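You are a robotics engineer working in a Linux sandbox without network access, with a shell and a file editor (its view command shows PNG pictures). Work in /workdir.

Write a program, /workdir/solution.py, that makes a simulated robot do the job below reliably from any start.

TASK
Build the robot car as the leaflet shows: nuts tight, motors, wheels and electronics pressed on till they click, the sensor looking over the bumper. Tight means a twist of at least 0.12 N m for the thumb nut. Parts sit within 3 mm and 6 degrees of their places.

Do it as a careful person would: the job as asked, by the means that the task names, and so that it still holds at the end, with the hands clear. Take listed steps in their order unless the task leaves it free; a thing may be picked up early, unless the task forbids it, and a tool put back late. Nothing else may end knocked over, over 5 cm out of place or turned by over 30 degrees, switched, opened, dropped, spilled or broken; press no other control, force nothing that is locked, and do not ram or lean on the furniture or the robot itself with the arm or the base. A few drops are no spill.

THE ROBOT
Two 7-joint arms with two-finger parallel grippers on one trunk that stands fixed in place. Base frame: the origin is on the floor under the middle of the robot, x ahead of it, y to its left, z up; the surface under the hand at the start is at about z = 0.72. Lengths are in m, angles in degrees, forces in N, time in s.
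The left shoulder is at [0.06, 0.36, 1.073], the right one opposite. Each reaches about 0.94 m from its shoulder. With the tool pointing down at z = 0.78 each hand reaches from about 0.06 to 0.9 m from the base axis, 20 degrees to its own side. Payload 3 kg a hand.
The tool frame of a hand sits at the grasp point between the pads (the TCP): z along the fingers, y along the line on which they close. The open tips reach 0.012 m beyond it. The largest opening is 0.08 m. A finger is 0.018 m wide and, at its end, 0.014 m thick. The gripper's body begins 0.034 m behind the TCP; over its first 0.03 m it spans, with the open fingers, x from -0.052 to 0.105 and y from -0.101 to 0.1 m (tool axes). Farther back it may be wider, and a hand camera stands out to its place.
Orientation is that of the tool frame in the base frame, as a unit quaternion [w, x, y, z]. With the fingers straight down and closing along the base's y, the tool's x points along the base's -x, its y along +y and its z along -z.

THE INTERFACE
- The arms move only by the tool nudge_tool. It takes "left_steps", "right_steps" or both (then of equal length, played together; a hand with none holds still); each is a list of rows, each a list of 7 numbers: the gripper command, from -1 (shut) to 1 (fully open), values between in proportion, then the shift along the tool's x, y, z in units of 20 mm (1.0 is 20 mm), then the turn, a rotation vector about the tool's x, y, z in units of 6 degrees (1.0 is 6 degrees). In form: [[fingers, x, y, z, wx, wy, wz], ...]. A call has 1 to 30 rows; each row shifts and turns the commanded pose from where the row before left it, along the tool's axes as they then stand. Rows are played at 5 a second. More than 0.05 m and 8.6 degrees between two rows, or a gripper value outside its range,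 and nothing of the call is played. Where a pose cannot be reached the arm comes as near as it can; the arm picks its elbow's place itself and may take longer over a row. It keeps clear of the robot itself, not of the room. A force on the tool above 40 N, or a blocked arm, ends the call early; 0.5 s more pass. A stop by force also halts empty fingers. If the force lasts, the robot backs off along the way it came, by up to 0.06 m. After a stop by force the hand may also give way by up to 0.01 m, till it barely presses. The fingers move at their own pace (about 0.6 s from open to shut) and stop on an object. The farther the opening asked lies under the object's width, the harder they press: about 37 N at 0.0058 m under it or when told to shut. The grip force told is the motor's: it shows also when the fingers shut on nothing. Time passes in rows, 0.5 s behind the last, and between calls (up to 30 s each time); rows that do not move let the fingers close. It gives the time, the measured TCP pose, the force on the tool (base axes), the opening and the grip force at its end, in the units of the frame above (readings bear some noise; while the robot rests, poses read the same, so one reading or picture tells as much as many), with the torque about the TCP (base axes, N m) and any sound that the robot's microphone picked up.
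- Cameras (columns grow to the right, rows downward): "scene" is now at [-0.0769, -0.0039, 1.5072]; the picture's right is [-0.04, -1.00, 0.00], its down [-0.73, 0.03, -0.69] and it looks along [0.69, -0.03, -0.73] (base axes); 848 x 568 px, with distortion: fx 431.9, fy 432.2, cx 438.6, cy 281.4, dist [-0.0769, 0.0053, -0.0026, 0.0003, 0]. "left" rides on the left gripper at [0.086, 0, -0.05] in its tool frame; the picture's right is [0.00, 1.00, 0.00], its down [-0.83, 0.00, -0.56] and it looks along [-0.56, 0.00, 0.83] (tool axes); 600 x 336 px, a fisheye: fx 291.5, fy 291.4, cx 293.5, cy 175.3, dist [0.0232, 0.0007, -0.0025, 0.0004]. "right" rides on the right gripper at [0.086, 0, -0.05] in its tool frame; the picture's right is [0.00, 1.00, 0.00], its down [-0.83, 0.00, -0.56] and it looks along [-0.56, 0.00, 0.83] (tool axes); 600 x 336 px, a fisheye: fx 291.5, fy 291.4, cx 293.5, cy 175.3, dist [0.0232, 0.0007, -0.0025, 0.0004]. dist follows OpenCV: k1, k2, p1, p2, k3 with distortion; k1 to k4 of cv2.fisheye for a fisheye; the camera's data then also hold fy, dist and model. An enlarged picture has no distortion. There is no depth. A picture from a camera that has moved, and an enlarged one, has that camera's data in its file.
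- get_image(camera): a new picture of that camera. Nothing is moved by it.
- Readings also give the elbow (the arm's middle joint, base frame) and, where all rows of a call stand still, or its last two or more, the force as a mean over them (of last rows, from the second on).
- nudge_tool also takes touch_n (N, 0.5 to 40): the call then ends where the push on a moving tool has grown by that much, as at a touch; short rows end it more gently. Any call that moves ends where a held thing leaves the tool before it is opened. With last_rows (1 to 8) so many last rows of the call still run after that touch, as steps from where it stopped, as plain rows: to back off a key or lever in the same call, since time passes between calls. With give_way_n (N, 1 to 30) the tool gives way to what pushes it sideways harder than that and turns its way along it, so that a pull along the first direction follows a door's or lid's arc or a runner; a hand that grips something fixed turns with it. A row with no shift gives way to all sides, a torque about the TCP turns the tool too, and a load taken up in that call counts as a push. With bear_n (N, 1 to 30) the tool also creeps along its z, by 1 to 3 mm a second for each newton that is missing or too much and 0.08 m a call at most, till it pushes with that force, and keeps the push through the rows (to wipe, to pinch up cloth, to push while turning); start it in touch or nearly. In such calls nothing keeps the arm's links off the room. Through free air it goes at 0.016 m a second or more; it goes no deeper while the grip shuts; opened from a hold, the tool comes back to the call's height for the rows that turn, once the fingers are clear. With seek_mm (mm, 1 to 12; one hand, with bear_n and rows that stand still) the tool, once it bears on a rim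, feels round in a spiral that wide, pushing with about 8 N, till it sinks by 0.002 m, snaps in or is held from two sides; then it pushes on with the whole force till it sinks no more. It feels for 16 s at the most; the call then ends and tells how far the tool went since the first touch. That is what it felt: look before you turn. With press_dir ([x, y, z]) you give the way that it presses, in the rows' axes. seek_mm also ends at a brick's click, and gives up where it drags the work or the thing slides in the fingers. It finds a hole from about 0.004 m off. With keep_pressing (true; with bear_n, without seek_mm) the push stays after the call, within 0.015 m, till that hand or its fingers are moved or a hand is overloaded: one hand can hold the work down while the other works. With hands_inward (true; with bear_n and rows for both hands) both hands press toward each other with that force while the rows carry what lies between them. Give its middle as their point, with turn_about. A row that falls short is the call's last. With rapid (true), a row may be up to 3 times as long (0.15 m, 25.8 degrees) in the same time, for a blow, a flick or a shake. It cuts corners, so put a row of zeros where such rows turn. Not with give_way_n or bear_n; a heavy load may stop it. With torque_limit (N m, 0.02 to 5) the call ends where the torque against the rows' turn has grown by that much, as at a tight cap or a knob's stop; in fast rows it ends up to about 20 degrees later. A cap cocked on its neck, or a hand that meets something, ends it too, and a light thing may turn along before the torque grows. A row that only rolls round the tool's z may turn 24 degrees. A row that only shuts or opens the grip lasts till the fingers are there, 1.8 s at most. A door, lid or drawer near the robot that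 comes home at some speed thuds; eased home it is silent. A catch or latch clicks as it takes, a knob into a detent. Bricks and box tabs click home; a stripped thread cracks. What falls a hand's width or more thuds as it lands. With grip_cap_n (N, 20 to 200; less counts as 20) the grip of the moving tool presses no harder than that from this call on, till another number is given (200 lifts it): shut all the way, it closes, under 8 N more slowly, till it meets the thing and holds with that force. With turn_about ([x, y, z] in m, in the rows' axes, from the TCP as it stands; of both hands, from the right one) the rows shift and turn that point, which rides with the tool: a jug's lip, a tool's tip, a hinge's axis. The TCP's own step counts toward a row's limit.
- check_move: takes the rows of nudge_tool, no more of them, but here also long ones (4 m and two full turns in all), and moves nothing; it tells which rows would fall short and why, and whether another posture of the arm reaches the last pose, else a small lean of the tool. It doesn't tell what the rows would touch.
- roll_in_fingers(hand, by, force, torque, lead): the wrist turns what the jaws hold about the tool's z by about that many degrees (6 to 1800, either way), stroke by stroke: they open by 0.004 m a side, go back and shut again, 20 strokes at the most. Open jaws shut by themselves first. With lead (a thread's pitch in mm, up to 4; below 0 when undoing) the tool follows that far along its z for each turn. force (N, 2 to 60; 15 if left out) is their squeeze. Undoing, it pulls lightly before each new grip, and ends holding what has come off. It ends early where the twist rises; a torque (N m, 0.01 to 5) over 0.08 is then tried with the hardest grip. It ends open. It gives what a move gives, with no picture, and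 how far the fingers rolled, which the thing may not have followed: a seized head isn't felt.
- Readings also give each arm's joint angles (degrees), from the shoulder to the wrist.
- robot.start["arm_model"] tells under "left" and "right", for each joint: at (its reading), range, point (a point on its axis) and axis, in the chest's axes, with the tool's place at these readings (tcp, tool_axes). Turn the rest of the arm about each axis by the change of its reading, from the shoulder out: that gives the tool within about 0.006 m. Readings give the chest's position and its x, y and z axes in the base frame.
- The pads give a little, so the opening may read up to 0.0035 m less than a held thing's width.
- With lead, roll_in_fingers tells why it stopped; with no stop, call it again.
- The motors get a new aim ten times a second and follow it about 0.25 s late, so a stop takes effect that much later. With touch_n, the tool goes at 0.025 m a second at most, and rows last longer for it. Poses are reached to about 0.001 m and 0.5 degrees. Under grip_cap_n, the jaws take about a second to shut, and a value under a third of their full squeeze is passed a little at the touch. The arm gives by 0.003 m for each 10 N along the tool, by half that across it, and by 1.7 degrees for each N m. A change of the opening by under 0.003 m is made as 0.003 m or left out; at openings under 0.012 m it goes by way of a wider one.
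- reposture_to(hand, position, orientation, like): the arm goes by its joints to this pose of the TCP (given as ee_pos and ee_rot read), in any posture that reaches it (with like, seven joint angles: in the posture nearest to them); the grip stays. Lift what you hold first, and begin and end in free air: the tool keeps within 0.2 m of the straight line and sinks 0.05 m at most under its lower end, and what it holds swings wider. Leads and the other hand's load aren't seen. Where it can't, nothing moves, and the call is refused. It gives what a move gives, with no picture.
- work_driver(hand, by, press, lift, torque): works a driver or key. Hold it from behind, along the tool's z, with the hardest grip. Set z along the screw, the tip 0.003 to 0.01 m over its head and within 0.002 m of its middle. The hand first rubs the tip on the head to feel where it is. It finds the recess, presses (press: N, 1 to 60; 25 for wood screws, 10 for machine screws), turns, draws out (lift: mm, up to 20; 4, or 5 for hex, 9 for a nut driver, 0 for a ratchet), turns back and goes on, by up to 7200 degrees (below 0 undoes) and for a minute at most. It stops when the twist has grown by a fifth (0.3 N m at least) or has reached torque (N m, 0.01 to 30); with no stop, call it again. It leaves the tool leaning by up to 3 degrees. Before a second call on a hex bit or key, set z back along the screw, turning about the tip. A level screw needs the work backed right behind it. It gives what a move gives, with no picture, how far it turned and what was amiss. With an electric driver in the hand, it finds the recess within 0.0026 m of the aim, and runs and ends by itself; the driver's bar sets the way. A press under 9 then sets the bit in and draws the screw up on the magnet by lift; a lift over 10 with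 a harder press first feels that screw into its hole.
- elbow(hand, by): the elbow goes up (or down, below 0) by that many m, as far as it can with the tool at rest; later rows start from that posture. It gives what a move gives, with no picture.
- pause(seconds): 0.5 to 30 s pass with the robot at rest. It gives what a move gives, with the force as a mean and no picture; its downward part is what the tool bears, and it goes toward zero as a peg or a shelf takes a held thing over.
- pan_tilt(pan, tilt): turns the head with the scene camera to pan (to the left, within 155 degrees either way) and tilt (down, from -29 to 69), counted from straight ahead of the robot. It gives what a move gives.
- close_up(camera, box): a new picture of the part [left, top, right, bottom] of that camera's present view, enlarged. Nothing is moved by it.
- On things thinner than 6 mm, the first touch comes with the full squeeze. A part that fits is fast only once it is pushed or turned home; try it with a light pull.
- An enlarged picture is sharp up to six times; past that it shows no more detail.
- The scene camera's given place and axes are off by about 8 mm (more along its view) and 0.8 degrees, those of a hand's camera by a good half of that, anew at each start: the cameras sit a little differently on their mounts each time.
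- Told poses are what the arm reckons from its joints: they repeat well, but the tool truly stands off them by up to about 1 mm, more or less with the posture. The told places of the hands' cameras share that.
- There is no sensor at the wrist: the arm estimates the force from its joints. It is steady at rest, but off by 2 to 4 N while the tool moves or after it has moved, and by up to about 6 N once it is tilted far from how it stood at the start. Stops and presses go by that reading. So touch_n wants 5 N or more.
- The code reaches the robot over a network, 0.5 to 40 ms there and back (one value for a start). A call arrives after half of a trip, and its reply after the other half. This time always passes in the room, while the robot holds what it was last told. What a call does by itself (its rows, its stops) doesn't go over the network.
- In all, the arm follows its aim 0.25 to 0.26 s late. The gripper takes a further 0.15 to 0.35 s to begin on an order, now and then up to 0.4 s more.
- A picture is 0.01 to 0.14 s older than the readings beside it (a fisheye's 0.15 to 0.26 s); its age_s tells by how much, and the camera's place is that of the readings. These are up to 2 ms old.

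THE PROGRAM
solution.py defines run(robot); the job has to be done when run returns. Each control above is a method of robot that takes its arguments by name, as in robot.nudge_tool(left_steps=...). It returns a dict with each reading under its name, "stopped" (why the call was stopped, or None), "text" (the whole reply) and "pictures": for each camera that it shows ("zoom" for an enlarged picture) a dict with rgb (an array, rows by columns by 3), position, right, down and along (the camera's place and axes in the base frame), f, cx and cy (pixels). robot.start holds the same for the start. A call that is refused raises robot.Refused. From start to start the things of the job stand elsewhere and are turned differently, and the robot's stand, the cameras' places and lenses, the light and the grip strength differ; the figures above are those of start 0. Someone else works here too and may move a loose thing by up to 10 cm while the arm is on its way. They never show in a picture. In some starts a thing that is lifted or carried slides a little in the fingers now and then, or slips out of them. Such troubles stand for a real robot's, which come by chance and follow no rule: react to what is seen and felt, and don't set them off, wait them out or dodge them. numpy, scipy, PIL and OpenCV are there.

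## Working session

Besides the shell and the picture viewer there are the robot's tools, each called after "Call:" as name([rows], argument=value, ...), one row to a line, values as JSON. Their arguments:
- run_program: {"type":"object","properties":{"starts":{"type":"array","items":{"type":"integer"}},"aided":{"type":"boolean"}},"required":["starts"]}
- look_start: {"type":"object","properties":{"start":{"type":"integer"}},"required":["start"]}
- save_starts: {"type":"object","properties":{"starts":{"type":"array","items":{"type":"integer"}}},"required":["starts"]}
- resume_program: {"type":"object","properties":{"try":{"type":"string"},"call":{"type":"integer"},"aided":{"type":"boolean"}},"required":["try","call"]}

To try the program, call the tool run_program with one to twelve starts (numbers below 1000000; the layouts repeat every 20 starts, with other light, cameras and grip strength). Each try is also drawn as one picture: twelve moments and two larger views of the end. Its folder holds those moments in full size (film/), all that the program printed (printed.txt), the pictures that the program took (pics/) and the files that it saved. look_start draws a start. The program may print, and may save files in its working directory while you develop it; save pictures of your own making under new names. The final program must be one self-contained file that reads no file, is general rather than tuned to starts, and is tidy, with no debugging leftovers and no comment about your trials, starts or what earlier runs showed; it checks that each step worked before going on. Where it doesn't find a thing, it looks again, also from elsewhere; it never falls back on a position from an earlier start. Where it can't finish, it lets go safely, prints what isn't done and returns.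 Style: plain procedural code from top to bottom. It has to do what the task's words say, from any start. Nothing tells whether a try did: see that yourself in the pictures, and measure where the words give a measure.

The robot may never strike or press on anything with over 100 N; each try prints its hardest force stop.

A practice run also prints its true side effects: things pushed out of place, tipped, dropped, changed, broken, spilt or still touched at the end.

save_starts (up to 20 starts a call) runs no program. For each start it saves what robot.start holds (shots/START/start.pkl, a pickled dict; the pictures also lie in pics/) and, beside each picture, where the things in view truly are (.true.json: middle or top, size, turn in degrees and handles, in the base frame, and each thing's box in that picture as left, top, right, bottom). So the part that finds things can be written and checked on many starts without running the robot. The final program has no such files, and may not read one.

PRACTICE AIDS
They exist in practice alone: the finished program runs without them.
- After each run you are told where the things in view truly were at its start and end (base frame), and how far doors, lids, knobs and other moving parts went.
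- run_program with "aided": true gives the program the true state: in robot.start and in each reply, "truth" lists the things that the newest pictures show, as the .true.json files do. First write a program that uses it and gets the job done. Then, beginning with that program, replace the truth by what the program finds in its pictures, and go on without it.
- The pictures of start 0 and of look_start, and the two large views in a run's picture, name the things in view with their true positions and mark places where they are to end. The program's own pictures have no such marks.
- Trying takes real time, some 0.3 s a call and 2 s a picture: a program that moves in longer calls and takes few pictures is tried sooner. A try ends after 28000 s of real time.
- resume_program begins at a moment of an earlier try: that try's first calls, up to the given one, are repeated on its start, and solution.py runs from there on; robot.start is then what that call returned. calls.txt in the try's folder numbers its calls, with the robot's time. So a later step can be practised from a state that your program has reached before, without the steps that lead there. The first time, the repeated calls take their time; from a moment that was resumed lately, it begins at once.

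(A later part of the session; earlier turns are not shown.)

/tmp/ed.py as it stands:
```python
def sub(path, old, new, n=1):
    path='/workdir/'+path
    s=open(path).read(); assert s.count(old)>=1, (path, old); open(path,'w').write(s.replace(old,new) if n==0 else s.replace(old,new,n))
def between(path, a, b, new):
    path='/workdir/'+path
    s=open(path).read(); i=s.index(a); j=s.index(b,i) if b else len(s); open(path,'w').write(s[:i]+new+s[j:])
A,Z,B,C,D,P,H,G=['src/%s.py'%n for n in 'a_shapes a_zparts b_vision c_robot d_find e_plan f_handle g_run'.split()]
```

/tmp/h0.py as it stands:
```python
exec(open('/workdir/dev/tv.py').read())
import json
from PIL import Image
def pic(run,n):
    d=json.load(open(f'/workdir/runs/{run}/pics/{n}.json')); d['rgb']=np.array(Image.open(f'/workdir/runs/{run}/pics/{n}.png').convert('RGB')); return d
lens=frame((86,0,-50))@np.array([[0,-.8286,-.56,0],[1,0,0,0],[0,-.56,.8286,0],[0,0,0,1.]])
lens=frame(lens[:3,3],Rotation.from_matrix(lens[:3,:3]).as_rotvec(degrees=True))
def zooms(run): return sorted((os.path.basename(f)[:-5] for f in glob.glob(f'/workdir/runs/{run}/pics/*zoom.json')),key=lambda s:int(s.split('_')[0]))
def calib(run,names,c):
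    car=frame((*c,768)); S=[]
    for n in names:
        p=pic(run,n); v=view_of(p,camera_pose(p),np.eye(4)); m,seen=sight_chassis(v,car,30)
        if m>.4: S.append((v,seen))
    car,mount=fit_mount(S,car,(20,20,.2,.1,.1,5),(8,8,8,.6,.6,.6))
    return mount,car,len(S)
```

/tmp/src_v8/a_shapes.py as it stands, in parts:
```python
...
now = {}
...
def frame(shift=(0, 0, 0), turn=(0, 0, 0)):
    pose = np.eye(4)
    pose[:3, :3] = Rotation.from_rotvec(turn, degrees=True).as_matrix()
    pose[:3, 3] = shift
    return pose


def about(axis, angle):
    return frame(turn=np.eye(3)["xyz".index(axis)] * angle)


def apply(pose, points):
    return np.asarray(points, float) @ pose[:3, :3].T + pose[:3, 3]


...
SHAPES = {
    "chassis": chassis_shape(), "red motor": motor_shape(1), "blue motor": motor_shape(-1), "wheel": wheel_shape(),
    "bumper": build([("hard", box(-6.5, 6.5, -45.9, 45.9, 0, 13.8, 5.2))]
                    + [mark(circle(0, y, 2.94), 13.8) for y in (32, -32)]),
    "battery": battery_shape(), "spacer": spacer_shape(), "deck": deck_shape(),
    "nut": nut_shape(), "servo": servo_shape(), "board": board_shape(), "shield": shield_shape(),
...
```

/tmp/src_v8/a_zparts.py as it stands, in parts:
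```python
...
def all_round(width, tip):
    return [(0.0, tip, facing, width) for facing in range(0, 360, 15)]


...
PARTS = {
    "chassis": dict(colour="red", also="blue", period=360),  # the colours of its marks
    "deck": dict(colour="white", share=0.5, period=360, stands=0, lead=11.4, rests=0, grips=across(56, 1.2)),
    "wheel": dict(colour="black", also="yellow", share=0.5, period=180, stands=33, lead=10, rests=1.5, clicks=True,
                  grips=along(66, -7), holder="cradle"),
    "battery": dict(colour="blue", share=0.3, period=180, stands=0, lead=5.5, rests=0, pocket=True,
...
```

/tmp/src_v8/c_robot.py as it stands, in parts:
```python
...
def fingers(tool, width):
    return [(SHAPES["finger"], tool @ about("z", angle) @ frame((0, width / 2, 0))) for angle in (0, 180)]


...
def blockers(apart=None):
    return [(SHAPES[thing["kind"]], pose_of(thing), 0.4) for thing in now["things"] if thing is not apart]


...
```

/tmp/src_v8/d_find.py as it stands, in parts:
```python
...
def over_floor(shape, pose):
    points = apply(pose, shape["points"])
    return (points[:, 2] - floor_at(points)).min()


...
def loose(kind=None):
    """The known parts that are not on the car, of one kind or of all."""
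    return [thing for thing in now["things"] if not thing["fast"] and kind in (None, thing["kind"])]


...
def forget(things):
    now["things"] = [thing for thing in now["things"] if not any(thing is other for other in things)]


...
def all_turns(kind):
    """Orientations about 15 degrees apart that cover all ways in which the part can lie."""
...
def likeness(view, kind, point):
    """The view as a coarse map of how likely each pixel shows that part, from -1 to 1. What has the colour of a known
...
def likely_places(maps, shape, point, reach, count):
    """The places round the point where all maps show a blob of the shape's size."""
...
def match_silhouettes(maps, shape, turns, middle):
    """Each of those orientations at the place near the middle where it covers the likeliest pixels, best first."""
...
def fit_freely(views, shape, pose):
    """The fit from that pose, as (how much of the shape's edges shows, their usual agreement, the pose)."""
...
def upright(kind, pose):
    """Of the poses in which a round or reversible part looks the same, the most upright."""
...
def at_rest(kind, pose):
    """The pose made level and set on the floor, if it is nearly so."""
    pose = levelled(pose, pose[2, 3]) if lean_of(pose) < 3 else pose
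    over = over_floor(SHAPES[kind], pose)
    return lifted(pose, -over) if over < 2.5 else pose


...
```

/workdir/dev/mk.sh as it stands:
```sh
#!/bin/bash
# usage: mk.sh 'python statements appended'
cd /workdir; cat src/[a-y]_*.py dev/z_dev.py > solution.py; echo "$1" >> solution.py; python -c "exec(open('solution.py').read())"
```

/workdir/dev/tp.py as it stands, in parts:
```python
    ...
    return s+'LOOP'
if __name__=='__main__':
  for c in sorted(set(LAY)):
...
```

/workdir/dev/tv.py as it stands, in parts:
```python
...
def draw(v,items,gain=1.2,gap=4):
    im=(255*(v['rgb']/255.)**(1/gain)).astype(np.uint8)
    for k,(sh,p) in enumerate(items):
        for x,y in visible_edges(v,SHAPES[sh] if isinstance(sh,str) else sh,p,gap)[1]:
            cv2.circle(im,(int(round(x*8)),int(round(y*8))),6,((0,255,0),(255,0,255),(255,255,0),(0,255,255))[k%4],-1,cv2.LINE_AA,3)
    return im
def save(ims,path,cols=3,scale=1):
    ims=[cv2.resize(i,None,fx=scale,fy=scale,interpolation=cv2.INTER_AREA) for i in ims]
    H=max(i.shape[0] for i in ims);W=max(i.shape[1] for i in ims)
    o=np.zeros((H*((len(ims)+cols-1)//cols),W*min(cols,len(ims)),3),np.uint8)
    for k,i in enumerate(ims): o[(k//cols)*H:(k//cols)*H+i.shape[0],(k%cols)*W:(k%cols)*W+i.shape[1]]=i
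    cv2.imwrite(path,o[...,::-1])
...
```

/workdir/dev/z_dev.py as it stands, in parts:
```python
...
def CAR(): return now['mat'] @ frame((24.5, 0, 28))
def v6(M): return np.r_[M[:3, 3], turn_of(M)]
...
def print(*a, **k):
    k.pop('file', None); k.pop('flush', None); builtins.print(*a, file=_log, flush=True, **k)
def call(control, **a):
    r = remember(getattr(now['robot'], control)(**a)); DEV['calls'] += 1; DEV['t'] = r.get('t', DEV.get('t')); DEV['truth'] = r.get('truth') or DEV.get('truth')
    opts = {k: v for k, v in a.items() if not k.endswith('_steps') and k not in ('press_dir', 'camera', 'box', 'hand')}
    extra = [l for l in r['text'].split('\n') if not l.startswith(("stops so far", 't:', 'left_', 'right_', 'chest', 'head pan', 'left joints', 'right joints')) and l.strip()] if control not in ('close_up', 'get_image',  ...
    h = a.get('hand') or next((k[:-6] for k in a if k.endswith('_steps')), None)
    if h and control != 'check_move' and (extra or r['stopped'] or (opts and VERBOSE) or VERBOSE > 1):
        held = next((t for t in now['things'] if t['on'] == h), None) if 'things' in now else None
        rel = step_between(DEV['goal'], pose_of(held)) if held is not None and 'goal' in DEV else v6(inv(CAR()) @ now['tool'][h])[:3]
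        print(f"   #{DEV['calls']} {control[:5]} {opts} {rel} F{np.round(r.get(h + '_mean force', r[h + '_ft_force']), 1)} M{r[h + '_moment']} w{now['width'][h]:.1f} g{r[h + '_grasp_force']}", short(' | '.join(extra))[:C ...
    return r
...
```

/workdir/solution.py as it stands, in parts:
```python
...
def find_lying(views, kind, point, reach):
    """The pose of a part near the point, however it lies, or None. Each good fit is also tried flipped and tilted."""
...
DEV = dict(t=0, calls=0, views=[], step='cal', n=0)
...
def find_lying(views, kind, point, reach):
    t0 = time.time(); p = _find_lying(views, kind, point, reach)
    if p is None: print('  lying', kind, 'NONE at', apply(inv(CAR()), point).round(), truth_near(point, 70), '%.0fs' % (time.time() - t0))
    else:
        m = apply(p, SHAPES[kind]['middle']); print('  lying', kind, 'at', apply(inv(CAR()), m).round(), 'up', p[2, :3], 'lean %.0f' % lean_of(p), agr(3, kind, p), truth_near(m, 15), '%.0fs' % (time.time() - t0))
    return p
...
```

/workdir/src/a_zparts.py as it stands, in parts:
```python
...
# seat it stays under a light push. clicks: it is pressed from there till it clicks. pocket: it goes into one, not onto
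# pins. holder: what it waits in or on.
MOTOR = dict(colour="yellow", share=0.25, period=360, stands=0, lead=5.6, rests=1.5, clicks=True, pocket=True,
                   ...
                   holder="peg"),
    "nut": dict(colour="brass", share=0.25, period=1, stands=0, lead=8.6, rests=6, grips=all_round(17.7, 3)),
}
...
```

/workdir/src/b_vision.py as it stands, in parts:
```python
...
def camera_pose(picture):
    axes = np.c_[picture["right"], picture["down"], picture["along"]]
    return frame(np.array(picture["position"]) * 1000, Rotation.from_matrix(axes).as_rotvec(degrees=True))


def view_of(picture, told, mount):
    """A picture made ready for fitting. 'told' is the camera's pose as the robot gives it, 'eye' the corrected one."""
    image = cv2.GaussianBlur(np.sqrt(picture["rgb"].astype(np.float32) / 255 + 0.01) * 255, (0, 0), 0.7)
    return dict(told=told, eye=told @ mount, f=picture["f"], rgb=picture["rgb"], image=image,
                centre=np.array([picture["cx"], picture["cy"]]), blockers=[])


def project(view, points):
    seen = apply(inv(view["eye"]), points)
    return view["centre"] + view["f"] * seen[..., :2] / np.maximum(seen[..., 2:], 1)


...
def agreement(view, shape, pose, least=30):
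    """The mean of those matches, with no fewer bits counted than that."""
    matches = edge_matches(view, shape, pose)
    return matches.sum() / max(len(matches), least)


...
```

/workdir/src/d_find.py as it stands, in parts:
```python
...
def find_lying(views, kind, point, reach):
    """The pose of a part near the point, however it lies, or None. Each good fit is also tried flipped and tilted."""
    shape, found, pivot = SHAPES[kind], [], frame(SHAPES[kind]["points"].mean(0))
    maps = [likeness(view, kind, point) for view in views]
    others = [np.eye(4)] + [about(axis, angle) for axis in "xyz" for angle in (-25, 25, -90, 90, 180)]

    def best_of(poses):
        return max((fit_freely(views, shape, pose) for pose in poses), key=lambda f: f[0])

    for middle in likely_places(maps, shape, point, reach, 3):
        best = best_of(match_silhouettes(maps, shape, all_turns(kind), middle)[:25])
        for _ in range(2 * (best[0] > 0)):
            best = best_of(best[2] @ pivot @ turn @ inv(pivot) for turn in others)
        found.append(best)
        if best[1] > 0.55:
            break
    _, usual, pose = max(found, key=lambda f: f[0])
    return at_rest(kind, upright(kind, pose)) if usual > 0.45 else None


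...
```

View /tmp/s.png

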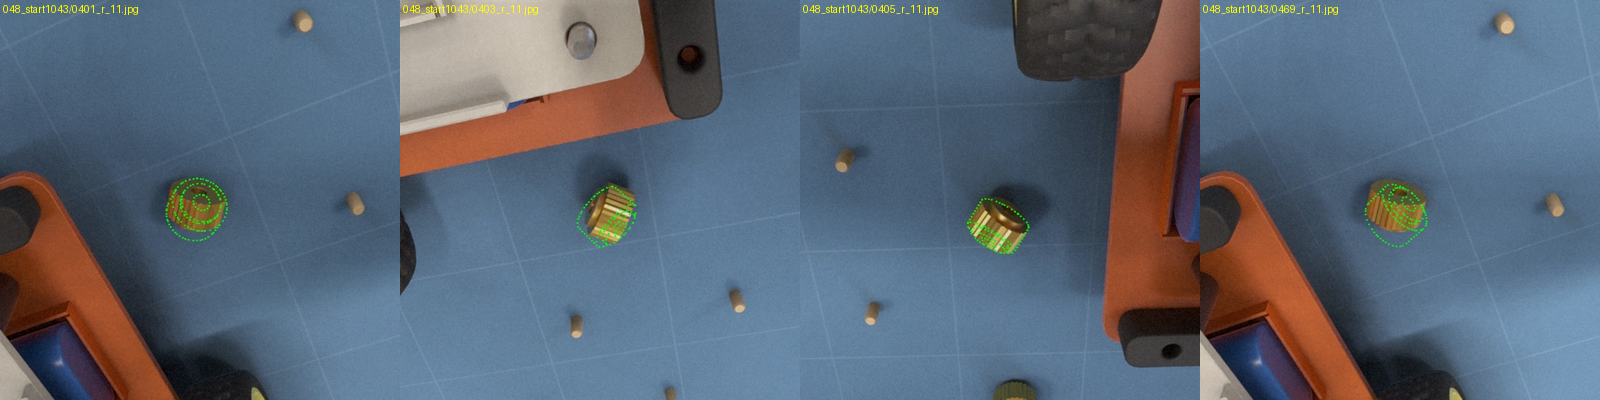

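```bash
cd /workdir; cat > /tmp/n1.py <<'EOF'
exec(open('/tmp/h0.py').read())
def load(run,state,calls,hand):
    now.update(pickle.load(open(f'runs/{run}/state_{state}.pkl','rb'))['now'])
    cl=[int(l.split()[0]) for l in open(f'runs/{run}/calls.txt') if 'close_up' in l]; Zs=zooms(run)
    V=[]
    for c in calls:
        p=pic(run,Zs[cl.index(c)]); told=camera_pose(p); v=view_of(p,told,now['mount'][hand]); tool=told@inv(now['lens'][hand])
        v['blockers']=blockers()+[(*f,0.8) for f in fingers(tool,80)]; V.append(v)
    return V
if __name__=='__main__':
    V=load('048_start1043',11,(401,403,405),'right'); sh=SHAPES['nut']
    point=apply(CAR(),(-58,82,-8)); maps=[likeness(v,'nut',point) for v in V]
    mid=next(likely_places(maps,sh,point,55,3)); print(mid)
    C=match_silhouettes(maps,sh,all_turns('nut'),mid)[:25]
    R=[fit_freely(V,sh,p) for p in C]
    for r in sorted(R,key=lambda r:-r[0])[:8]: print(round(r[0],1),round(r[1],2),r[2][:3,3],r[2][:3,2],[round(agreement(v,sh,r[2]),2) for v in V])
    b=max(R,key=lambda r:r[0])[2]
    ims=[]
    for v in V:
        x,y=project(v,b[:3,3]).astype(int); ims.append(cv2.resize(draw(v,[(sh,b)],1.2,6)[y-70:y+70,x-70:x+70],None,fx=3,fy=3,interpolation=cv2.INTER_CUBIC))
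    save(ims,'/tmp/s.png',3)
EOF
python /tmp/n1.py; grep -n '"nut"' -A4 src/a_shapes.py | head -30; grep -h "lying nut" runs/0[34]*/log.txt | grep -v NONE | cut -c1-150 | head -30
```

```text
[569.44 -28.31 751.9 ]
100.6 0.39 [574.65 -31.04 751.26] [-0.82  0.58 -0.01] [np.float64(0.51), np.float64(0.39), np.float64(0.39)]
99.7 0.4 [574.62 -31.04 751.28] [-0.81  0.58 -0.  ] [np.float64(0.5), np.float64(0.4), np.float64(0.39)]
98.1 0.4 [574.64 -31.06 751.27] [-0.82  0.58 -0.01] [np.float64(0.5), np.float64(0.4), np.float64(0.39)]
89.1 0.37 [574.72 -31.18 751.56] [-0.81  0.58 -0.04] [np.float64(0.51), np.float64(0.37), np.float64(0.36)]
88.0 0.38 [574.75 -30.75 751.54] [-0.84  0.54 -0.02] [np.float64(0.51), np.float64(0.38), np.float64(0.34)]
60.3 0.38 [564.98 -23.96 750.63] [ 0.81 -0.59  0.06] [np.float64(0.33), np.float64(0.38), np.float64(0.38)]
59.2 0.37 [564.89 -24.1  750.83] [ 0.81 -0.58  0.06] [np.float64(0.34), np.float64(0.37), np.float64(0.38)]
55.2 0.35 [564.9  -24.08 750.83] [ 0.81 -0.58  0.06] [np.float64(0.34), np.float64(0.35), np.float64(0.37)]
297:    "nut": nut_shape(), "servo": servo_shape(), "board": board_shape(), "shield": shield_shape(),
298-    "sensor": sensor_shape(), "finger": finger_shape(),
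299-    "palm": build([("plain", box(-25, 25, -101, 101, -110, -34)), ("plain", box(-52, -25, -18, 18, -85, -42)),
300-                   ("plain", box(25, 106, -15, 15, -95, -45)), ("plain", box(-50, 50, -50, 50, -230, -110))]),
301-    "cradle": build([("plain", box(-26, 26, -20, 20, -33, -18))]),
  lying nut at [ 93. 161. -23.] up [0. 0. 1.] lean 0 [0.69, 0.72, 0.64] [('thumb nut', [1.0, 1.0, -0.0], 0)] 7s
  lying nut at [-111.   17.  -22.] up [ 0.03 -0.   -1.  ] lean 179 [0.55, 0.74, 0.53] [('thumb nut', [1.0, 1.0, -1.0], 180)] 6s
  lying nut at [-111.   17.  -23.] up [ 0.02  0.   -1.  ] lean 179 [0.57, 0.72, 0.55] [('thumb nut', [1.0, 0.0, -1.0], 180)] 9s
  lying nut at [-111.   17.  -23.] up [ 0.02 -0.   -1.  ] lean 179 [0.57, 0.73, 0.5] [('thumb nut', [1.0, 0.0, -1.0], 180)] 5s
  lying nut at [-111.   17.  -22.] up [ 0.03 -0.   -1.  ] lean 179 [0.56, 0.74, 0.55] [('thumb nut', [1.0, 0.0, -1.0], 180)] 6s
  lying nut at [-111.   17.  -23.] up [ 0.01 -0.   -1.  ] lean 180 [0.57, 0.76, 0.49] [('thumb nut', [1.0, 1.0, -1.0], 180)] 6s
  lying nut at [-144.   25.  -23.] up [0. 0. 1.] lean 0 [0.57, 0.66, 0.58] [] 8s
  lying nut at [-143.   27.  -23.] up [0. 0. 1.] lean 0 [0.66, 0.7, 0.59] [] 7s
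  lying nut at [-146.   76.  -23.] up [0. 0. 1.] lean 0 [0.65, 0.71, 0.66] [] 9s
  lying nut at [-92. -87. -23.] up [0. 0. 1.] lean 0 [0.58, 0.6, 0.61] [] 6s
  lying nut at [  3. -82. -23.] up [0. 0. 1.] lean 0 [0.61, 0.58, 0.6] [] 10s
  lying nut at [-132.  -33.  -23.] up [0. 0. 1.] lean 0 [0.62, 0.63, 0.58] [] 10s
```

View /tmp/s.png

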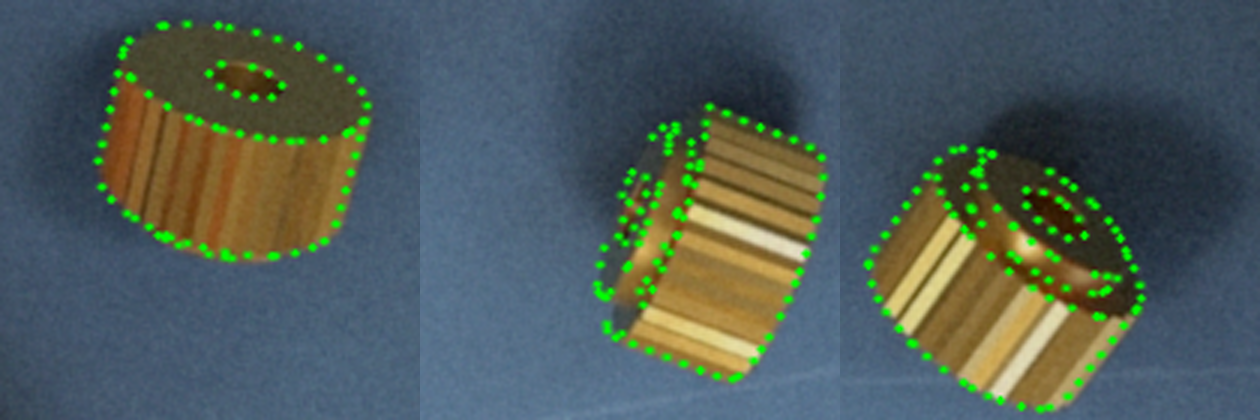

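```bash
cd /workdir; python - <<'EOF'
exec(open('/tmp/ed.py').read())
sub(D,'return at_rest(kind, upright(kind, pose)) if usual > 0.45 else None','return at_rest(kind, upright(kind, pose)) if usual > PARTS[kind].get("clear", 0.45) else None')
sub(Z,'''# pins. holder: what it waits in or on.''','''# pins. holder: what it waits in or on. clear: the least agreement when it has fallen, where a knurl blurs its edges.''')
sub(Z,'lead=8.6, rests=6, grips=all_round(17.7, 3)),','lead=8.6, rests=6, grips=all_round(17.7, 3),\n                clear=0.33),')
EOF
cat > /tmp/n2.py <<'EOF'
__name__='x'
exec(open('/tmp/n1.py').read())
import re
from multiprocessing import Pool
run='048_start1043'
ov=sorted(os.path.basename(f) for f in glob.glob(f'runs/{run}/ov/*_[lr]_11.jpg')); ov=[o for o in ov if 400<int(o[:4])<480]
pts=[(-58,82),(55,83),(27,150),(-40,178),(-107,150),(-135,83),(-107,16),(-40,-12),(28,16)]
jobs=[(ov[3*i:3*i+3],p) for i,p in enumerate(pts)]+[(['0469_r','0471_r','0473_r'],(-58,82))]
def one(j):
    names,p=j; V=load(run,11,[int(n[:4]) for n in names],'right' if names[0][5]=='r' else 'left')
    forget([t for t in loose('nut') if abs(v6(inv(CAR())@t['pose'])[1]-26)<5])
    point=apply(CAR(),(*p,-8)); sh=SHAPES['nut']; maps=[likeness(v,'nut',point) for v in V]; out=[]
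    for mid in likely_places(maps,sh,point,55,3):
        b=max((fit_freely(V,sh,q) for q in match_silhouettes(maps,sh,all_turns('nut'),mid)[:25]),key=lambda f:f[0])
        out.append((round(float(b[0])),round(float(b[1]),2),apply(inv(CAR()),b[2][:3,3]).round().tolist()))
    return p,out
import multiprocessing as mp
for j in jobs[int(sys.argv[1])::2]: print(one(j),flush=True)
EOF
dev/mk.sh 'KEEP=False; RESUME="/workdir/runs/048_start1043/state_11.pkl"; FIRST=11; LAST=12; GO_ON=False'; sed -n 392,400p runs/048_start1043/calls.txt; python /tmp/n2.py 0 > /tmp/o0 & python /tmp/n2.py 1 > /tmp/o1; wait; cat /tmp/o0 /tmp/o1
```

```text
392 787.8 s nudge_tool
393 787.8 s close_up
394 792.2 s nudge_tool
395 794.1 s nudge_tool
396 797.8 s nudge_tool
397 797.8 s close_up
398 799.5 s close_up
399 799.5 s close_up
400 805.7 s nudge_tool
((-58, 82), [(101, 0.39, [-57.0, 78.0, -17.0]), (0, 0.0, [-56.0, 80.0, -19.0]), (0, 0.0, [-57.0, 77.0, -10.0])])
((27, 150), [(17, 0.3, [-12.0, 163.0, 97.0]), (0, 0.0, [8.0, 169.0, 82.0]), (0, 0.0, [8.0, 170.0, 86.0])])
((-107, 150), [(0, 0.0, [-74.0, 120.0, 35.0]), (0, 0.0, [-88.0, 115.0, 63.0]), (0, 0.0, [-74.0, 112.0, 25.0])])
((-107, 16), [(0, 0.0, [-60.0, 72.0, -15.0]), (0, 0.0, [-125.0, 21.0, 69.0]), (0, 0.0, [-102.0, -7.0, 88.0])])
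((28, 16), [(0, 0.0, [4.0, -34.0, 35.0]), (0, 0.0, [9.0, 54.0, 48.0]), (0, 0.0, [10.0, 43.0, 38.0])])
((55, 83), [(0, 0.0, [111.0, 58.0, 91.0]), (0, 0.0, [71.0, 71.0, 87.0]), (0, 0.0, [111.0, 103.0, 85.0])])
((-40, 178), [(0, 0.0, [-57.0, 124.0, 29.0]), (0, 0.0, [-67.0, 155.0, 49.0]), (0, 0.0, [-56.0, 121.0, 20.0])])
((-135, 83), [(0, 0.0, [-138.0, 89.0, 70.0]), (0, 0.0, [-171.0, 106.0, 103.0]), (0, 0.0, [-144.0, 45.0, 61.0])])
((-40, -12), [(0, 0.0, [23.0, -36.0, 20.0]), (0, 0.0, [-15.0, 40.0, 58.0]), (0, 0.0, [-60.0, -5.0, 85.0])])
((-58, 82), [(103, 0.39, [-57.0, 78.0, -17.0]), (5, 0.28, [-67.0, 86.0, -19.0]), (6, 0.26, [-57.0, 78.0, -12.0])])
```

Call:
resume_program(try="048_start1043", call=396)

```text
start 1043: the program ran to its end; ended at 1130 s after 115 calls; force stops 0; side effects: none; picture: runs/049_start1043/film.png
truly, at the start (base frame, m): battery pack middle [0.622, 0.145, 0.749], turned -90.0 degrees; bumper bar middle [0.477, 0.115, 0.747], turned -90.0 degrees; upper deck middle [0.545, -0.378, 0.749], turned -90.0 degrees; deck spacer middle [0.622, 0.065, 0.753], turned -90.0 degrees; deck spacer middle [0.592, 0.02, 0.753], turned -90.0 degrees; deck spacer middle [0.562, 0.065, 0.753], turned -90.0 degrees; deck spacer middle [0.532, 0.02, 0.753], turned -90.0 degrees; red banded motor middle [0.712, 0.075, 0.751], turned -90.0 degrees; car wheel middle [0.711, 0.158, 0.773], turned -180.0 degrees; blue banded motor middle [0.712, -0.295, 0.751], turned -90.0 degrees; car wheel middle [0.711, -0.378, 0.773], turned 0.0 degrees; thumb nut middle [0.485, -0.032, 0.745], turned -90.0 degrees; thumb nut middle [0.485, -0.084, 0.745], turned -90.0 degrees; thumb nut middle [0.485, -0.136, 0.745], turned -90.0 degrees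; thumb nut middle [0.485, -0.188, 0.745], turned -90.0 degrees; control board middle [0.602, -0.28, 0.752], turned -90.0 degrees
truly, at the end (base frame, m): battery pack middle [0.598, -0.11, 0.777], turned -89.0 degrees; bumper bar middle [0.543, -0.111, 0.775], turned -89.0 degrees; upper deck middle [0.637, -0.109, 0.803], turned -90.0 degrees; deck spacer middle [0.709, -0.128, 0.781], turned -105.0 degrees; deck spacer middle [0.709, -0.09, 0.781], turned -75.0 degrees; deck spacer middle [0.565, -0.129, 0.781], turned -164.0 degrees; deck spacer middle [0.565, -0.091, 0.781], turned -165.0 degrees; red banded motor middle [0.679, -0.071, 0.779], turned -89.0 degrees; car wheel middle [0.659, -0.045, 0.779], turned 1.0 degrees; blue banded motor middle [0.679, -0.147, 0.779], turned -90.0 degrees; car wheel middle [0.66, -0.174, 0.779], turned 1.0 degrees; thumb nut middle [0.485, -0.032, 0.745], turned -90.0 degrees; thumb nut middle [0.709, -0.09, 0.803], turned -155.0 degrees; thumb nut middle [0.485, -0.136, 0.745], turned -90.0 degrees; thumb nut middle [0.485, -0.188, 0.745], turned -90.0 degrees; control board middle [0.602, -0.28, 0.752], turned -90.0 degrees
```

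```bash
cd /workdir; cut -c1-200 runs/049_start1043/log.txt | head -50
```

```text
== state 11 at call 382 t=0
  measure chassis [ 0.14 -0.2   0.11  0.02 -0.06 -0.06] [0.56, 0.37]
  measure FAILED nut [0.0]
nut: the nut is not where it was
   #390 repos {'position': [0.4, -0.4899, 1.033], 'orientation': [0, 0, 1, 0], 'like': [-6.0, -31.4, -14.7, 154.4, -9.2, 56.5, -13.6]} [-231.73 -381.06  265.2 ] F[1.1 1.9 0.4] M[0.1, 0.22, 0.12] w27.3
  parts board [ -29 -170    0]; shield [-129 -170    0]; servo [-81 285   0]; sensor [-87 232  91]; nut [-146   78    0]; nut [-146  -78    0]; nut [-146  -26    0]; nut [-58  82   0]
  lying nut at [-61.  81. -19.] up [ 1.   -0.   -0.01] lean 91 [0.43, 0.34, 0.38] [] 18s
  relay nut right lean 91>10 tool 30>51 w 17.7 to [-144.  135.  -21.]
  measure nut [0.5  0.21 0.39 0.03 0.   0.  ] [0.57, 0.27]
   #405 nudge {'touch_n': 9} [-61.64  82.71  -7.8 ] F[-0.3  2.6  1.2] M[-0.13, 0.1, -0.18] w27.5 g0.0 
  held nut [-0.42  0.14 -0.54 -0.04  1.42  0.06] [0.33] w16.8 
  took nut right facing -0 tilt 61 at [11.  0.  7.] stretch 510
  held nut [-0.07  0.12  0.28 -0.04 -0.65  0.04] [0.6] w16.8 
   #412 nudge {'touch_n': 6} [-144.26  144.08  -11.4 ] F[-0.5  2.3  1.4] M[0.24, 0.31, 0.0] w16.8 g32.5 
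  lying nut at [-144.  135.  -23.] up [0. 0. 1.] lean 0 [0.58, 0.75, 0.62] [] 6s
   #423 repos {'position': [0.4, 0.4901, 1.033], 'orientation': [0, 0, 1, 0], 'like': [-7.3, -31.1, -13.4, 154.4, -8.3, 56.3, -14.2]} [-231.96  598.74  264.6 ] F[-0.2  1.3  2. ] M[0.13, -0.12, -0.21] 
  measure chassis [-0.14  0.05 -0.01 -0.07 -0.13 -0.02] [0.57, 0.34]
  measure nut [-1.01 -0.25  0.95 -0.18  0.02  0.  ] [0.55, 0.56]
   #432 nudge {'touch_n': 9} [-144.36  135.18  -12.7 ] F[-1.2  0.8  0.3] M[-0.03, -0.05, 0.14] w27.8 g0.0 
  held nut [-0.12  0.23  0.26 -0.16 -0.08  0.01] [0.54] w17.1 
  took nut right facing 30 tilt 0 at [ 0.  0. 15.] stretch 499
  held nut [-0.18  0.21 -0.24  0.05  0.2   0.02] [0.45] w17.1 
   #443 nudge {'touch_n': 8} [ 0.44  0.08  6.    0.29 -0.23 -0.28] F[0.2 1.2 1. ] M[0.01, 0.05, 0.02] w17.0 g32.1 stopped in row 7: touch
   #444 nudge {'bear_n': 5} [ 0.14  0.18  6.    0.29 -0.23 -0.17] F[-0.3  0.6  4.6] M[0.01, 0.05, 0.03] w17.0 g31.9 
   #445 nudge {'bear_n': 5} [77.49 19.17 50.2 ] F[-0.2  0.9  4.6] M[0.04, 0.22, 0.26] w17.0 g31.9 
   #487 nudge {'torque_limit': 0.22} [77.79 19.27 45.5 ] F[-0.6  1.2  0.7] M[-0.06, 0.03, 0.07] w16.9 g31.9 stopped in row 4: the torque grew by the amount asked; the commanded pose is now the measure
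   #491 nudge {'torque_limit': 0.22} [77.39 19.47 44.6 ] F[-1.6  1.8  1.1] M[-0.07, 0.0, 0.13] w16.6 g31.7 stopped in row 3: the torque grew by the amount asked; the commanded pose is now the measured
  measure nut [0.37 0.29 0.68 0.14 0.11 0.  ] [0.39, 0.39]
== state 12 at call 497 t=1129.9
```

```bash
cd /workdir; cat > /tmp/n3.py <<'EOF'
__name__='x'
exec(open('/tmp/n1.py').read())
run='048_start1043'
ov=sorted(os.path.basename(f) for f in glob.glob(f'runs/{run}/ov/*_[lr]_11.jpg')); ov=[o for o in ov if 400<int(o[:4])<480]
pts=[(-58,82),(55,83),(27,150),(-40,178),(-107,150),(-135,83),(-107,16),(-40,-12),(28,16)]
jobs=[(ov[3*i:3*i+3],p) for i,p in enumerate(pts)]
def one(j,kind):
    names,p=j; V=load(run,11,[int(n[:4]) for n in names],'right' if names[0][5]=='r' else 'left')
    point=apply(CAR(),(*p,-8)); sh=SHAPES[kind]; maps=[likeness(v,kind,point) for v in V]; out=[]
    pivot=frame(sh['points'].mean(0)); others=[np.eye(4)]+[about(a,x) for a in 'xyz' for x in (-25,25,-90,90,180)]
    for mid in likely_places(maps,sh,point,55,3):
        b=max((fit_freely(V,sh,q) for q in match_silhouettes(maps,sh,all_turns(kind),mid)[:25]),key=lambda f:f[0])
        for _ in range(2*(b[0]>0)): b=max((fit_freely(V,sh,b[2]@pivot@t@inv(pivot)) for t in others),key=lambda f:f[0])
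        if b[1]: out.append((round(float(b[0])),round(float(b[1]),2),round(float(over_floor(sh,b[2])))))
    return kind,p,out
t0=time.time()
for kind,js in ((('spacer',jobs),('servo',jobs[1:4])) if sys.argv[1]=='0' else (('bumper',jobs[:3]+jobs[6:7]),('nut',jobs[1:]))):
    for j in js:
        if time.time()-t0<170: print(one(j,kind),flush=True)
EOF
python /tmp/n3.py 0 > /tmp/o0 & python /tmp/n3.py 1 > /tmp/o1; wait; cat /tmp/o0 /tmp/o1
```

```text
('spacer', (-58, 82), [])
('spacer', (55, 83), [])
('spacer', (27, 150), [])
('spacer', (-40, 178), [(42, 0.38, 11)])
('spacer', (-107, 150), [])
('spacer', (-135, 83), [])
('spacer', (-107, 16), [])
('spacer', (-40, -12), [(10, 0.32, 35)])
('spacer', (28, 16), [])
('servo', (55, 83), [])
('bumper', (-58, 82), [(63, 0.4, 40)])
('bumper', (55, 83), [])
('bumper', (27, 150), [])
('bumper', (-107, 16), [])
('nut', (55, 83), [])
('nut', (27, 150), [(16, 0.28, 111)])
('nut', (-40, 178), [])
```

```bash
cd /workdir; cp /tmp/src_v8/a_zparts.py src/a_zparts.py; python - <<'EOF'
exec(open('/tmp/ed.py').read())
sub(D,'''    return at_rest(kind, upright(kind, pose)) if usual > PARTS[kind].get("clear", 0.45) else None''','''    enough = 0.3 if over_floor(shape, pose) < 2.5 else 0.45  # a faint match counts only where the part has a rest
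    return at_rest(kind, upright(kind, pose)) if usual > enough else None''')
EOF
cat > /tmp/n4.py <<'EOF'
__name__='x'
exec(open('/tmp/n1.py').read())
V=load('048_start1043',11,(401,403,405),'right'); p=find_lying(V,'nut',apply(CAR(),(-58,82,-8)),55); print(p, over_floor(SHAPES['nut'],p))
EOF
python /tmp/n4.py; cat src/[a-y]_*.py > solution.py; python -c "exec(open('solution.py').read())"; awk 'length>120' solution.py | wc -l; cp solution.py /tmp/final_v9.py; rm -rf /tmp/src_v9; cp -r src /tmp/src_v9; diff /tmp/final_v8.py solution.py; grep -h "^[a-z ]*: \|40 N" runs/048_start10{51,61,72,75,50}/log.txt | cut -c1-150
```

```text
[[ -0.01   0.58  -0.82 574.65]
 [  0.01   0.82   0.58 -31.03]
 [  1.     0.    -0.01 748.79]
 [  0.     0.     0.     1.  ]] 0.0
0
1175c1175,1176
<     return at_rest(kind, upright(kind, pose)) if usual > 0.45 else None
---
>     enough = 0.3 if over_floor(shape, pose) < 2.5 else 0.45  # a faint match counts only where the part has a rest
>     return at_rest(kind, upright(kind, pose)) if usual > enough else None
sensor: the sensor is not where it was
bumper: the bumper slipped out of the fingers
bumper: the fingers did not close well on the bumper
red motor: the red motor slipped out of the fingers
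blue motor: the blue motor slipped out of the fingers
battery: the battery slipped out of the fingers
```

```bash
cd /workdir; sed -i 's/# a faint match counts only where the part has a rest/# a faint match counts only on the floor/' src/d_find.py; cat src/[a-y]_*.py > solution.py; python -c "exec(open('solution.py').read())"; cp solution.py /tmp/final_v9.py; cp src/d_find.py /tmp/src_v9/; grep -c "DEV\|pickle" solution.py
```

```text
0
```

Call:
run_program(starts=[1047,1048,1054,1057,1058,1063])

```text
start 1047: the program ran to its end; ended at 1834 s after 770 calls; force stops 0; side effects: none; picture: runs/050_start1047/film.png
truly, at the start (base frame, m): battery pack middle [0.672, 0.295, 0.749], turned -90.0 degrees; bumper bar middle [0.527, 0.265, 0.747], turned -90.0 degrees; upper deck middle [0.595, -0.228, 0.749], turned -90.0 degrees; deck spacer middle [0.672, 0.215, 0.753], turned -90.0 degrees; deck spacer middle [0.642, 0.17, 0.753], turned -90.0 degrees; deck spacer middle [0.612, 0.215, 0.753], turned -90.0 degrees; deck spacer middle [0.582, 0.17, 0.753], turned -90.0 degrees; red banded motor middle [0.762, 0.225, 0.751], turned -90.0 degrees; car wheel middle [0.761, 0.308, 0.773], turned 180.0 degrees; blue banded motor middle [0.762, -0.145, 0.751], turned -90.0 degrees; car wheel middle [0.761, -0.228, 0.773], turned 0.0 degrees; thumb nut middle [0.535, 0.118, 0.745], turned -90.0 degrees; thumb nut middle [0.535, 0.066, 0.745], turned -90.0 degrees; thumb nut middle [0.535, 0.014, 0.745], turned -90.0 degrees; thumb nut middle [0.535, -0.038, 0.745], turned -90.0 degrees; control board middle [0.652, -0.13, 0.752], turned -90.0 degrees
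truly, at the end (base frame, m): battery pack middle [0.65, 0.04, 0.777], turned -91.0 degrees; bumper bar middle [0.594, 0.04, 0.775], turned -90.0 degrees; upper deck middle [0.688, 0.04, 0.803], turned -90.0 degrees; deck spacer middle [0.76, 0.021, 0.781], turned -119.0 degrees; deck spacer middle [0.76, 0.058, 0.781], turned -105.0 degrees; deck spacer middle [0.616, 0.021, 0.781], turned -45.0 degrees; deck spacer middle [0.616, 0.059, 0.781], turned -50.0 degrees; red banded motor middle [0.73, 0.077, 0.779], turned -91.0 degrees; car wheel middle [0.71, 0.104, 0.779], turned 178.0 degrees; blue banded motor middle [0.729, 0.002, 0.779], turned -90.0 degrees; car wheel middle [0.71, -0.025, 0.779], turned 0.0 degrees; thumb nut middle [0.616, 0.059, 0.803], turned -49.0 degrees; thumb nut middle [0.76, 0.058, 0.803], turned -50.0 degrees; thumb nut middle [0.76, 0.02, 0.803], turned 4.0 degrees; thumb nut middle [0.616, 0.021, 0.803], turned 164.0 degrees; control board middle [0.714, 0.04, 0.812], turned -90.0 degrees

start 1048: the program ran to its end; ended at 1976 s after 856 calls; force stops 0; side effects: none; picture: runs/050_start1048/film.png
truly, at the start (base frame, m): battery pack middle [0.522, 0.195, 0.749], turned -90.0 degrees; bumper bar middle [0.377, 0.165, 0.747], turned -90.0 degrees; upper deck middle [0.445, -0.328, 0.749], turned -90.0 degrees; deck spacer middle [0.522, 0.115, 0.753], turned -90.0 degrees; deck spacer middle [0.492, 0.07, 0.753], turned -90.0 degrees; deck spacer middle [0.462, 0.115, 0.753], turned -90.0 degrees; deck spacer middle [0.432, 0.07, 0.753], turned -90.0 degrees; red banded motor middle [0.612, 0.125, 0.751], turned -90.0 degrees; car wheel middle [0.611, 0.208, 0.773], turned -180.0 degrees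; blue banded motor middle [0.612, -0.245, 0.751], turned -90.0 degrees; car wheel middle [0.611, -0.328, 0.773], turned 0.0 degrees; thumb nut middle [0.385, 0.018, 0.745], turned -90.0 degrees; thumb nut middle [0.385, -0.034, 0.745], turned -90.0 degrees; thumb nut middle [0.385, -0.086, 0.745], turned -90.0 degrees; thumb nut middle [0.385, -0.138, 0.745], turned -90.0 degrees; control board middle [0.502, -0.23, 0.752], turned -90.0 degrees
truly, at the end (base frame, m): battery pack middle [0.501, -0.06, 0.777], turned -90.0 degrees; bumper bar middle [0.444, -0.061, 0.775], turned -89.0 degrees; upper deck middle [0.538, -0.06, 0.803], turned -90.0 degrees; deck spacer middle [0.61, -0.078, 0.781], turned -105.0 degrees; deck spacer middle [0.61, -0.041, 0.781], turned -90.0 degrees; deck spacer middle [0.466, -0.079, 0.781], turned 179.0 degrees; deck spacer middle [0.466, -0.041, 0.781], turned -16.0 degrees; red banded motor middle [0.579, -0.022, 0.779], turned -89.0 degrees; car wheel middle [0.559, 0.005, 0.779], turned 180.0 degrees; blue banded motor middle [0.58, -0.098, 0.779], turned -90.0 degrees; car wheel middle [0.56, -0.124, 0.779], turned 0.0 degrees; thumb nut middle [0.466, -0.041, 0.803], turned 151.0 degrees; thumb nut middle [0.61, -0.041, 0.803], turned 113.0 degrees; thumb nut middle [0.61, -0.079, 0.803], turned -177.0 degrees; thumb nut middle [0.466, -0.079, 0.803], turned 165.0 degrees; control board middle [0.564, -0.06, 0.812], turned -90.0 degrees
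blue motor: the blue motor is not where it was
nut: the nut did not go home

start 1054: the program ran to its end; ended at 1918 s after 804 calls; force stops 0; side effects: none; picture: runs/050_start1054/film.png
truly, at the start (base frame, m): battery pack middle [0.622, 0.245, 0.749], turned -90.0 degrees; bumper bar middle [0.477, 0.215, 0.747], turned -90.0 degrees; upper deck middle [0.545, -0.278, 0.749], turned -90.0 degrees; deck spacer middle [0.622, 0.165, 0.753], turned -90.0 degrees; deck spacer middle [0.592, 0.12, 0.753], turned -90.0 degrees; deck spacer middle [0.562, 0.165, 0.753], turned -90.0 degrees; deck spacer middle [0.532, 0.12, 0.753], turned -90.0 degrees; red banded motor middle [0.712, 0.175, 0.751], turned -90.0 degrees; car wheel middle [0.711, 0.258, 0.773], turned -180.0 degrees; blue banded motor middle [0.712, -0.195, 0.751], turned -90.0 degrees; car wheel middle [0.711, -0.278, 0.773], turned 0.0 degrees; thumb nut middle [0.485, 0.068, 0.745], turned -90.0 degrees; thumb nut middle [0.485, 0.016, 0.745], turned -90.0 degrees; thumb nut middle [0.485, -0.036, 0.745], turned -90.0 degrees; thumb nut middle [0.485, -0.088, 0.745], turned -90.0 degrees; control board middle [0.602, -0.18, 0.752], turned -90.0 degrees
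truly, at the end (base frame, m): battery pack middle [0.601, -0.011, 0.777], turned -90.0 degrees; bumper bar middle [0.544, -0.011, 0.775], turned -90.0 degrees; upper deck middle [0.638, -0.01, 0.803], turned -90.0 degrees; deck spacer middle [0.71, -0.029, 0.781], turned -120.0 degrees; deck spacer middle [0.71, 0.009, 0.781], turned -91.0 degrees; deck spacer middle [0.566, -0.029, 0.781], turned -45.0 degrees; deck spacer middle [0.566, 0.009, 0.781], turned -29.0 degrees; red banded motor middle [0.679, 0.028, 0.779], turned -90.0 degrees; car wheel middle [0.66, 0.054, 0.779], turned 180.0 degrees; blue banded motor middle [0.68, -0.048, 0.779], turned -90.0 degrees; car wheel middle [0.66, -0.075, 0.779], turned 178.0 degrees; thumb nut middle [0.566, 0.009, 0.803], turned -45.0 degrees; thumb nut middle [0.71, 0.009, 0.803], turned 69.0 degrees; thumb nut middle [0.71, -0.029, 0.803], turned 180.0 degrees; thumb nut middle [0.566, -0.029, 0.803], turned 162.0 degrees; control board middle [0.664, -0.01, 0.812], turned -90.0 degrees
deck: the deck slipped out of the fingers
nut: the nut slipped out of the fingers

start 1057: the program ran to its end; ended at 1917 s after 817 calls; force stops 0; side effects: none; picture: runs/050_start1057/film.png
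truly, at the start (base frame, m): battery pack middle [0.522, 0.195, 0.749], turned -90.0 degrees; bumper bar middle [0.377, 0.165, 0.747], turned -90.0 degrees; upper deck middle [0.445, -0.328, 0.749], turned -90.0 degrees; deck spacer middle [0.522, 0.115, 0.753], turned -90.0 degrees; deck spacer middle [0.492, 0.07, 0.753], turned -90.0 degrees; deck spacer middle [0.462, 0.115, 0.753], turned -90.0 degrees; deck spacer middle [0.432, 0.07, 0.753], turned -90.0 degrees; red banded motor middle [0.612, 0.125, 0.751], turned -90.0 degrees; car wheel middle [0.611, 0.208, 0.773], turned -180.0 degrees; blue banded motor middle [0.612, -0.245, 0.751], turned -90.0 degrees; car wheel middle [0.611, -0.328, 0.773], turned 0.0 degrees; thumb nut middle [0.385, 0.018, 0.745], turned -90.0 degrees; thumb nut middle [0.385, -0.034, 0.745], turned -90.0 degrees; thumb nut middle [0.385, -0.086, 0.745], turned -90.0 degrees; thumb nut middle [0.385, -0.138, 0.745], turned -90.0 degrees; control board middle [0.502, -0.23, 0.752], turned -90.0 degrees
truly, at the end (base frame, m): battery pack middle [0.501, -0.06, 0.777], turned -91.0 degrees; bumper bar middle [0.444, -0.06, 0.775], turned -90.0 degrees; upper deck middle [0.538, -0.06, 0.803], turned -90.0 degrees; deck spacer middle [0.61, -0.079, 0.781], turned -105.0 degrees; deck spacer middle [0.61, -0.041, 0.781], turned -89.0 degrees; deck spacer middle [0.466, -0.079, 0.781], turned 179.0 degrees; deck spacer middle [0.466, -0.041, 0.781], turned -15.0 degrees; red banded motor middle [0.579, -0.022, 0.779], turned -90.0 degrees; car wheel middle [0.56, 0.004, 0.779], turned 3.0 degrees; blue banded motor middle [0.579, -0.098, 0.779], turned -90.0 degrees; car wheel middle [0.56, -0.124, 0.779], turned 1.0 degrees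; thumb nut middle [0.466, -0.041, 0.803], turned 147.0 degrees; thumb nut middle [0.61, -0.041, 0.803], turned 120.0 degrees; thumb nut middle [0.61, -0.079, 0.803], turned -179.0 degrees; thumb nut middle [0.466, -0.079, 0.803], turned 162.0 degrees; control board middle [0.564, -0.06, 0.812], turned -90.0 degrees

start 1058: the program ran to its end; ended at 1901 s after 813 calls; force stops 0; side effects: none; picture: runs/050_start1058/film.png
truly, at the start (base frame, m): battery pack middle [0.572, 0.245, 0.749], turned -90.0 degrees; bumper bar middle [0.427, 0.215, 0.747], turned -90.0 degrees; upper deck middle [0.495, -0.278, 0.749], turned -90.0 degrees; deck spacer middle [0.572, 0.165, 0.753], turned -90.0 degrees; deck spacer middle [0.542, 0.12, 0.753], turned -90.0 degrees; deck spacer middle [0.512, 0.165, 0.753], turned -90.0 degrees; deck spacer middle [0.482, 0.12, 0.753], turned -90.0 degrees; red banded motor middle [0.662, 0.175, 0.751], turned -90.0 degrees; car wheel middle [0.661, 0.258, 0.773], turned -180.0 degrees; blue banded motor middle [0.662, -0.195, 0.751], turned -90.0 degrees; car wheel middle [0.661, -0.278, 0.773], turned 0.0 degrees; thumb nut middle [0.435, 0.068, 0.745], turned -90.0 degrees; thumb nut middle [0.435, 0.016, 0.745], turned -90.0 degrees; thumb nut middle [0.435, -0.036, 0.745], turned -90.0 degrees; thumb nut middle [0.435, -0.088, 0.745], turned -90.0 degrees; control board middle [0.552, -0.18, 0.752], turned -90.0 degrees
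truly, at the end (base frame, m): battery pack middle [0.55, -0.01, 0.777], turned -90.0 degrees; bumper bar middle [0.494, -0.009, 0.775], turned -90.0 degrees; upper deck middle [0.587, -0.01, 0.803], turned -90.0 degrees; deck spacer middle [0.66, -0.028, 0.781], turned -121.0 degrees; deck spacer middle [0.659, 0.009, 0.781], turned -90.0 degrees; deck spacer middle [0.516, -0.028, 0.781], turned -28.0 degrees; deck spacer middle [0.516, 0.01, 0.781], turned -29.0 degrees; red banded motor middle [0.629, 0.028, 0.779], turned -90.0 degrees; car wheel middle [0.61, 0.055, 0.779], turned 179.0 degrees; blue banded motor middle [0.629, -0.047, 0.779], turned -90.0 degrees; car wheel middle [0.61, -0.074, 0.779], turned 1.0 degrees; thumb nut middle [0.516, 0.009, 0.803], turned -25.0 degrees; thumb nut middle [0.66, 0.01, 0.803], turned -64.0 degrees; thumb nut middle [0.66, -0.028, 0.803], turned -177.0 degrees; thumb nut middle [0.516, -0.029, 0.803], turned 172.0 degrees; control board middle [0.614, -0.01, 0.812], turned -90.0 degrees

start 1063: the program ran to its end; ended at 1877 s after 811 calls; force stops 0; side effects: none; picture: runs/050_start1063/film.png
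truly, at the start (base frame, m): battery pack middle [0.622, 0.145, 0.749], turned -90.0 degrees; bumper bar middle [0.477, 0.115, 0.747], turned -90.0 degrees; upper deck middle [0.545, -0.378, 0.749], turned -90.0 degrees; deck spacer middle [0.622, 0.065, 0.753], turned -90.0 degrees; deck spacer middle [0.592, 0.02, 0.753], turned -90.0 degrees; deck spacer middle [0.562, 0.065, 0.753], turned -90.0 degrees; deck spacer middle [0.532, 0.02, 0.753], turned -90.0 degrees; red banded motor middle [0.712, 0.075, 0.751], turned -90.0 degrees; car wheel middle [0.711, 0.158, 0.773], turned 180.0 degrees; blue banded motor middle [0.712, -0.295, 0.751], turned -90.0 degrees; car wheel middle [0.711, -0.378, 0.773], turned 0.0 degrees; thumb nut middle [0.485, -0.032, 0.745], turned -90.0 degrees; thumb nut middle [0.485, -0.084, 0.745], turned -90.0 degrees; thumb nut middle [0.485, -0.136, 0.745], turned -90.0 degrees; thumb nut middle [0.485, -0.188, 0.745], turned -90.0 degrees; control board middle [0.602, -0.28, 0.752], turned -90.0 degrees
truly, at the end (base frame, m): battery pack middle [0.6, -0.111, 0.777], turned -90.0 degrees; bumper bar middle [0.544, -0.11, 0.775], turned -90.0 degrees; upper deck middle [0.638, -0.11, 0.803], turned -90.0 degrees; deck spacer middle [0.71, -0.129, 0.781], turned -105.0 degrees; deck spacer middle [0.71, -0.091, 0.781], turned -76.0 degrees; deck spacer middle [0.565, -0.129, 0.781], turned -166.0 degrees; deck spacer middle [0.566, -0.091, 0.781], turned -166.0 degrees; red banded motor middle [0.679, -0.072, 0.779], turned -90.0 degrees; car wheel middle [0.66, -0.046, 0.779], turned 1.0 degrees; blue banded motor middle [0.68, -0.148, 0.779], turned -90.0 degrees; car wheel middle [0.66, -0.174, 0.779], turned 1.0 degrees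; thumb nut middle [0.566, -0.091, 0.803], turned -161.0 degrees; thumb nut middle [0.71, -0.091, 0.803], turned 122.0 degrees; thumb nut middle [0.71, -0.129, 0.803], turned -176.0 degrees; thumb nut middle [0.566, -0.129, 0.803], turned -178.0 degrees; control board middle [0.664, -0.11, 0.812], turned -90.0 degrees
nut: the nut is not where it was
```

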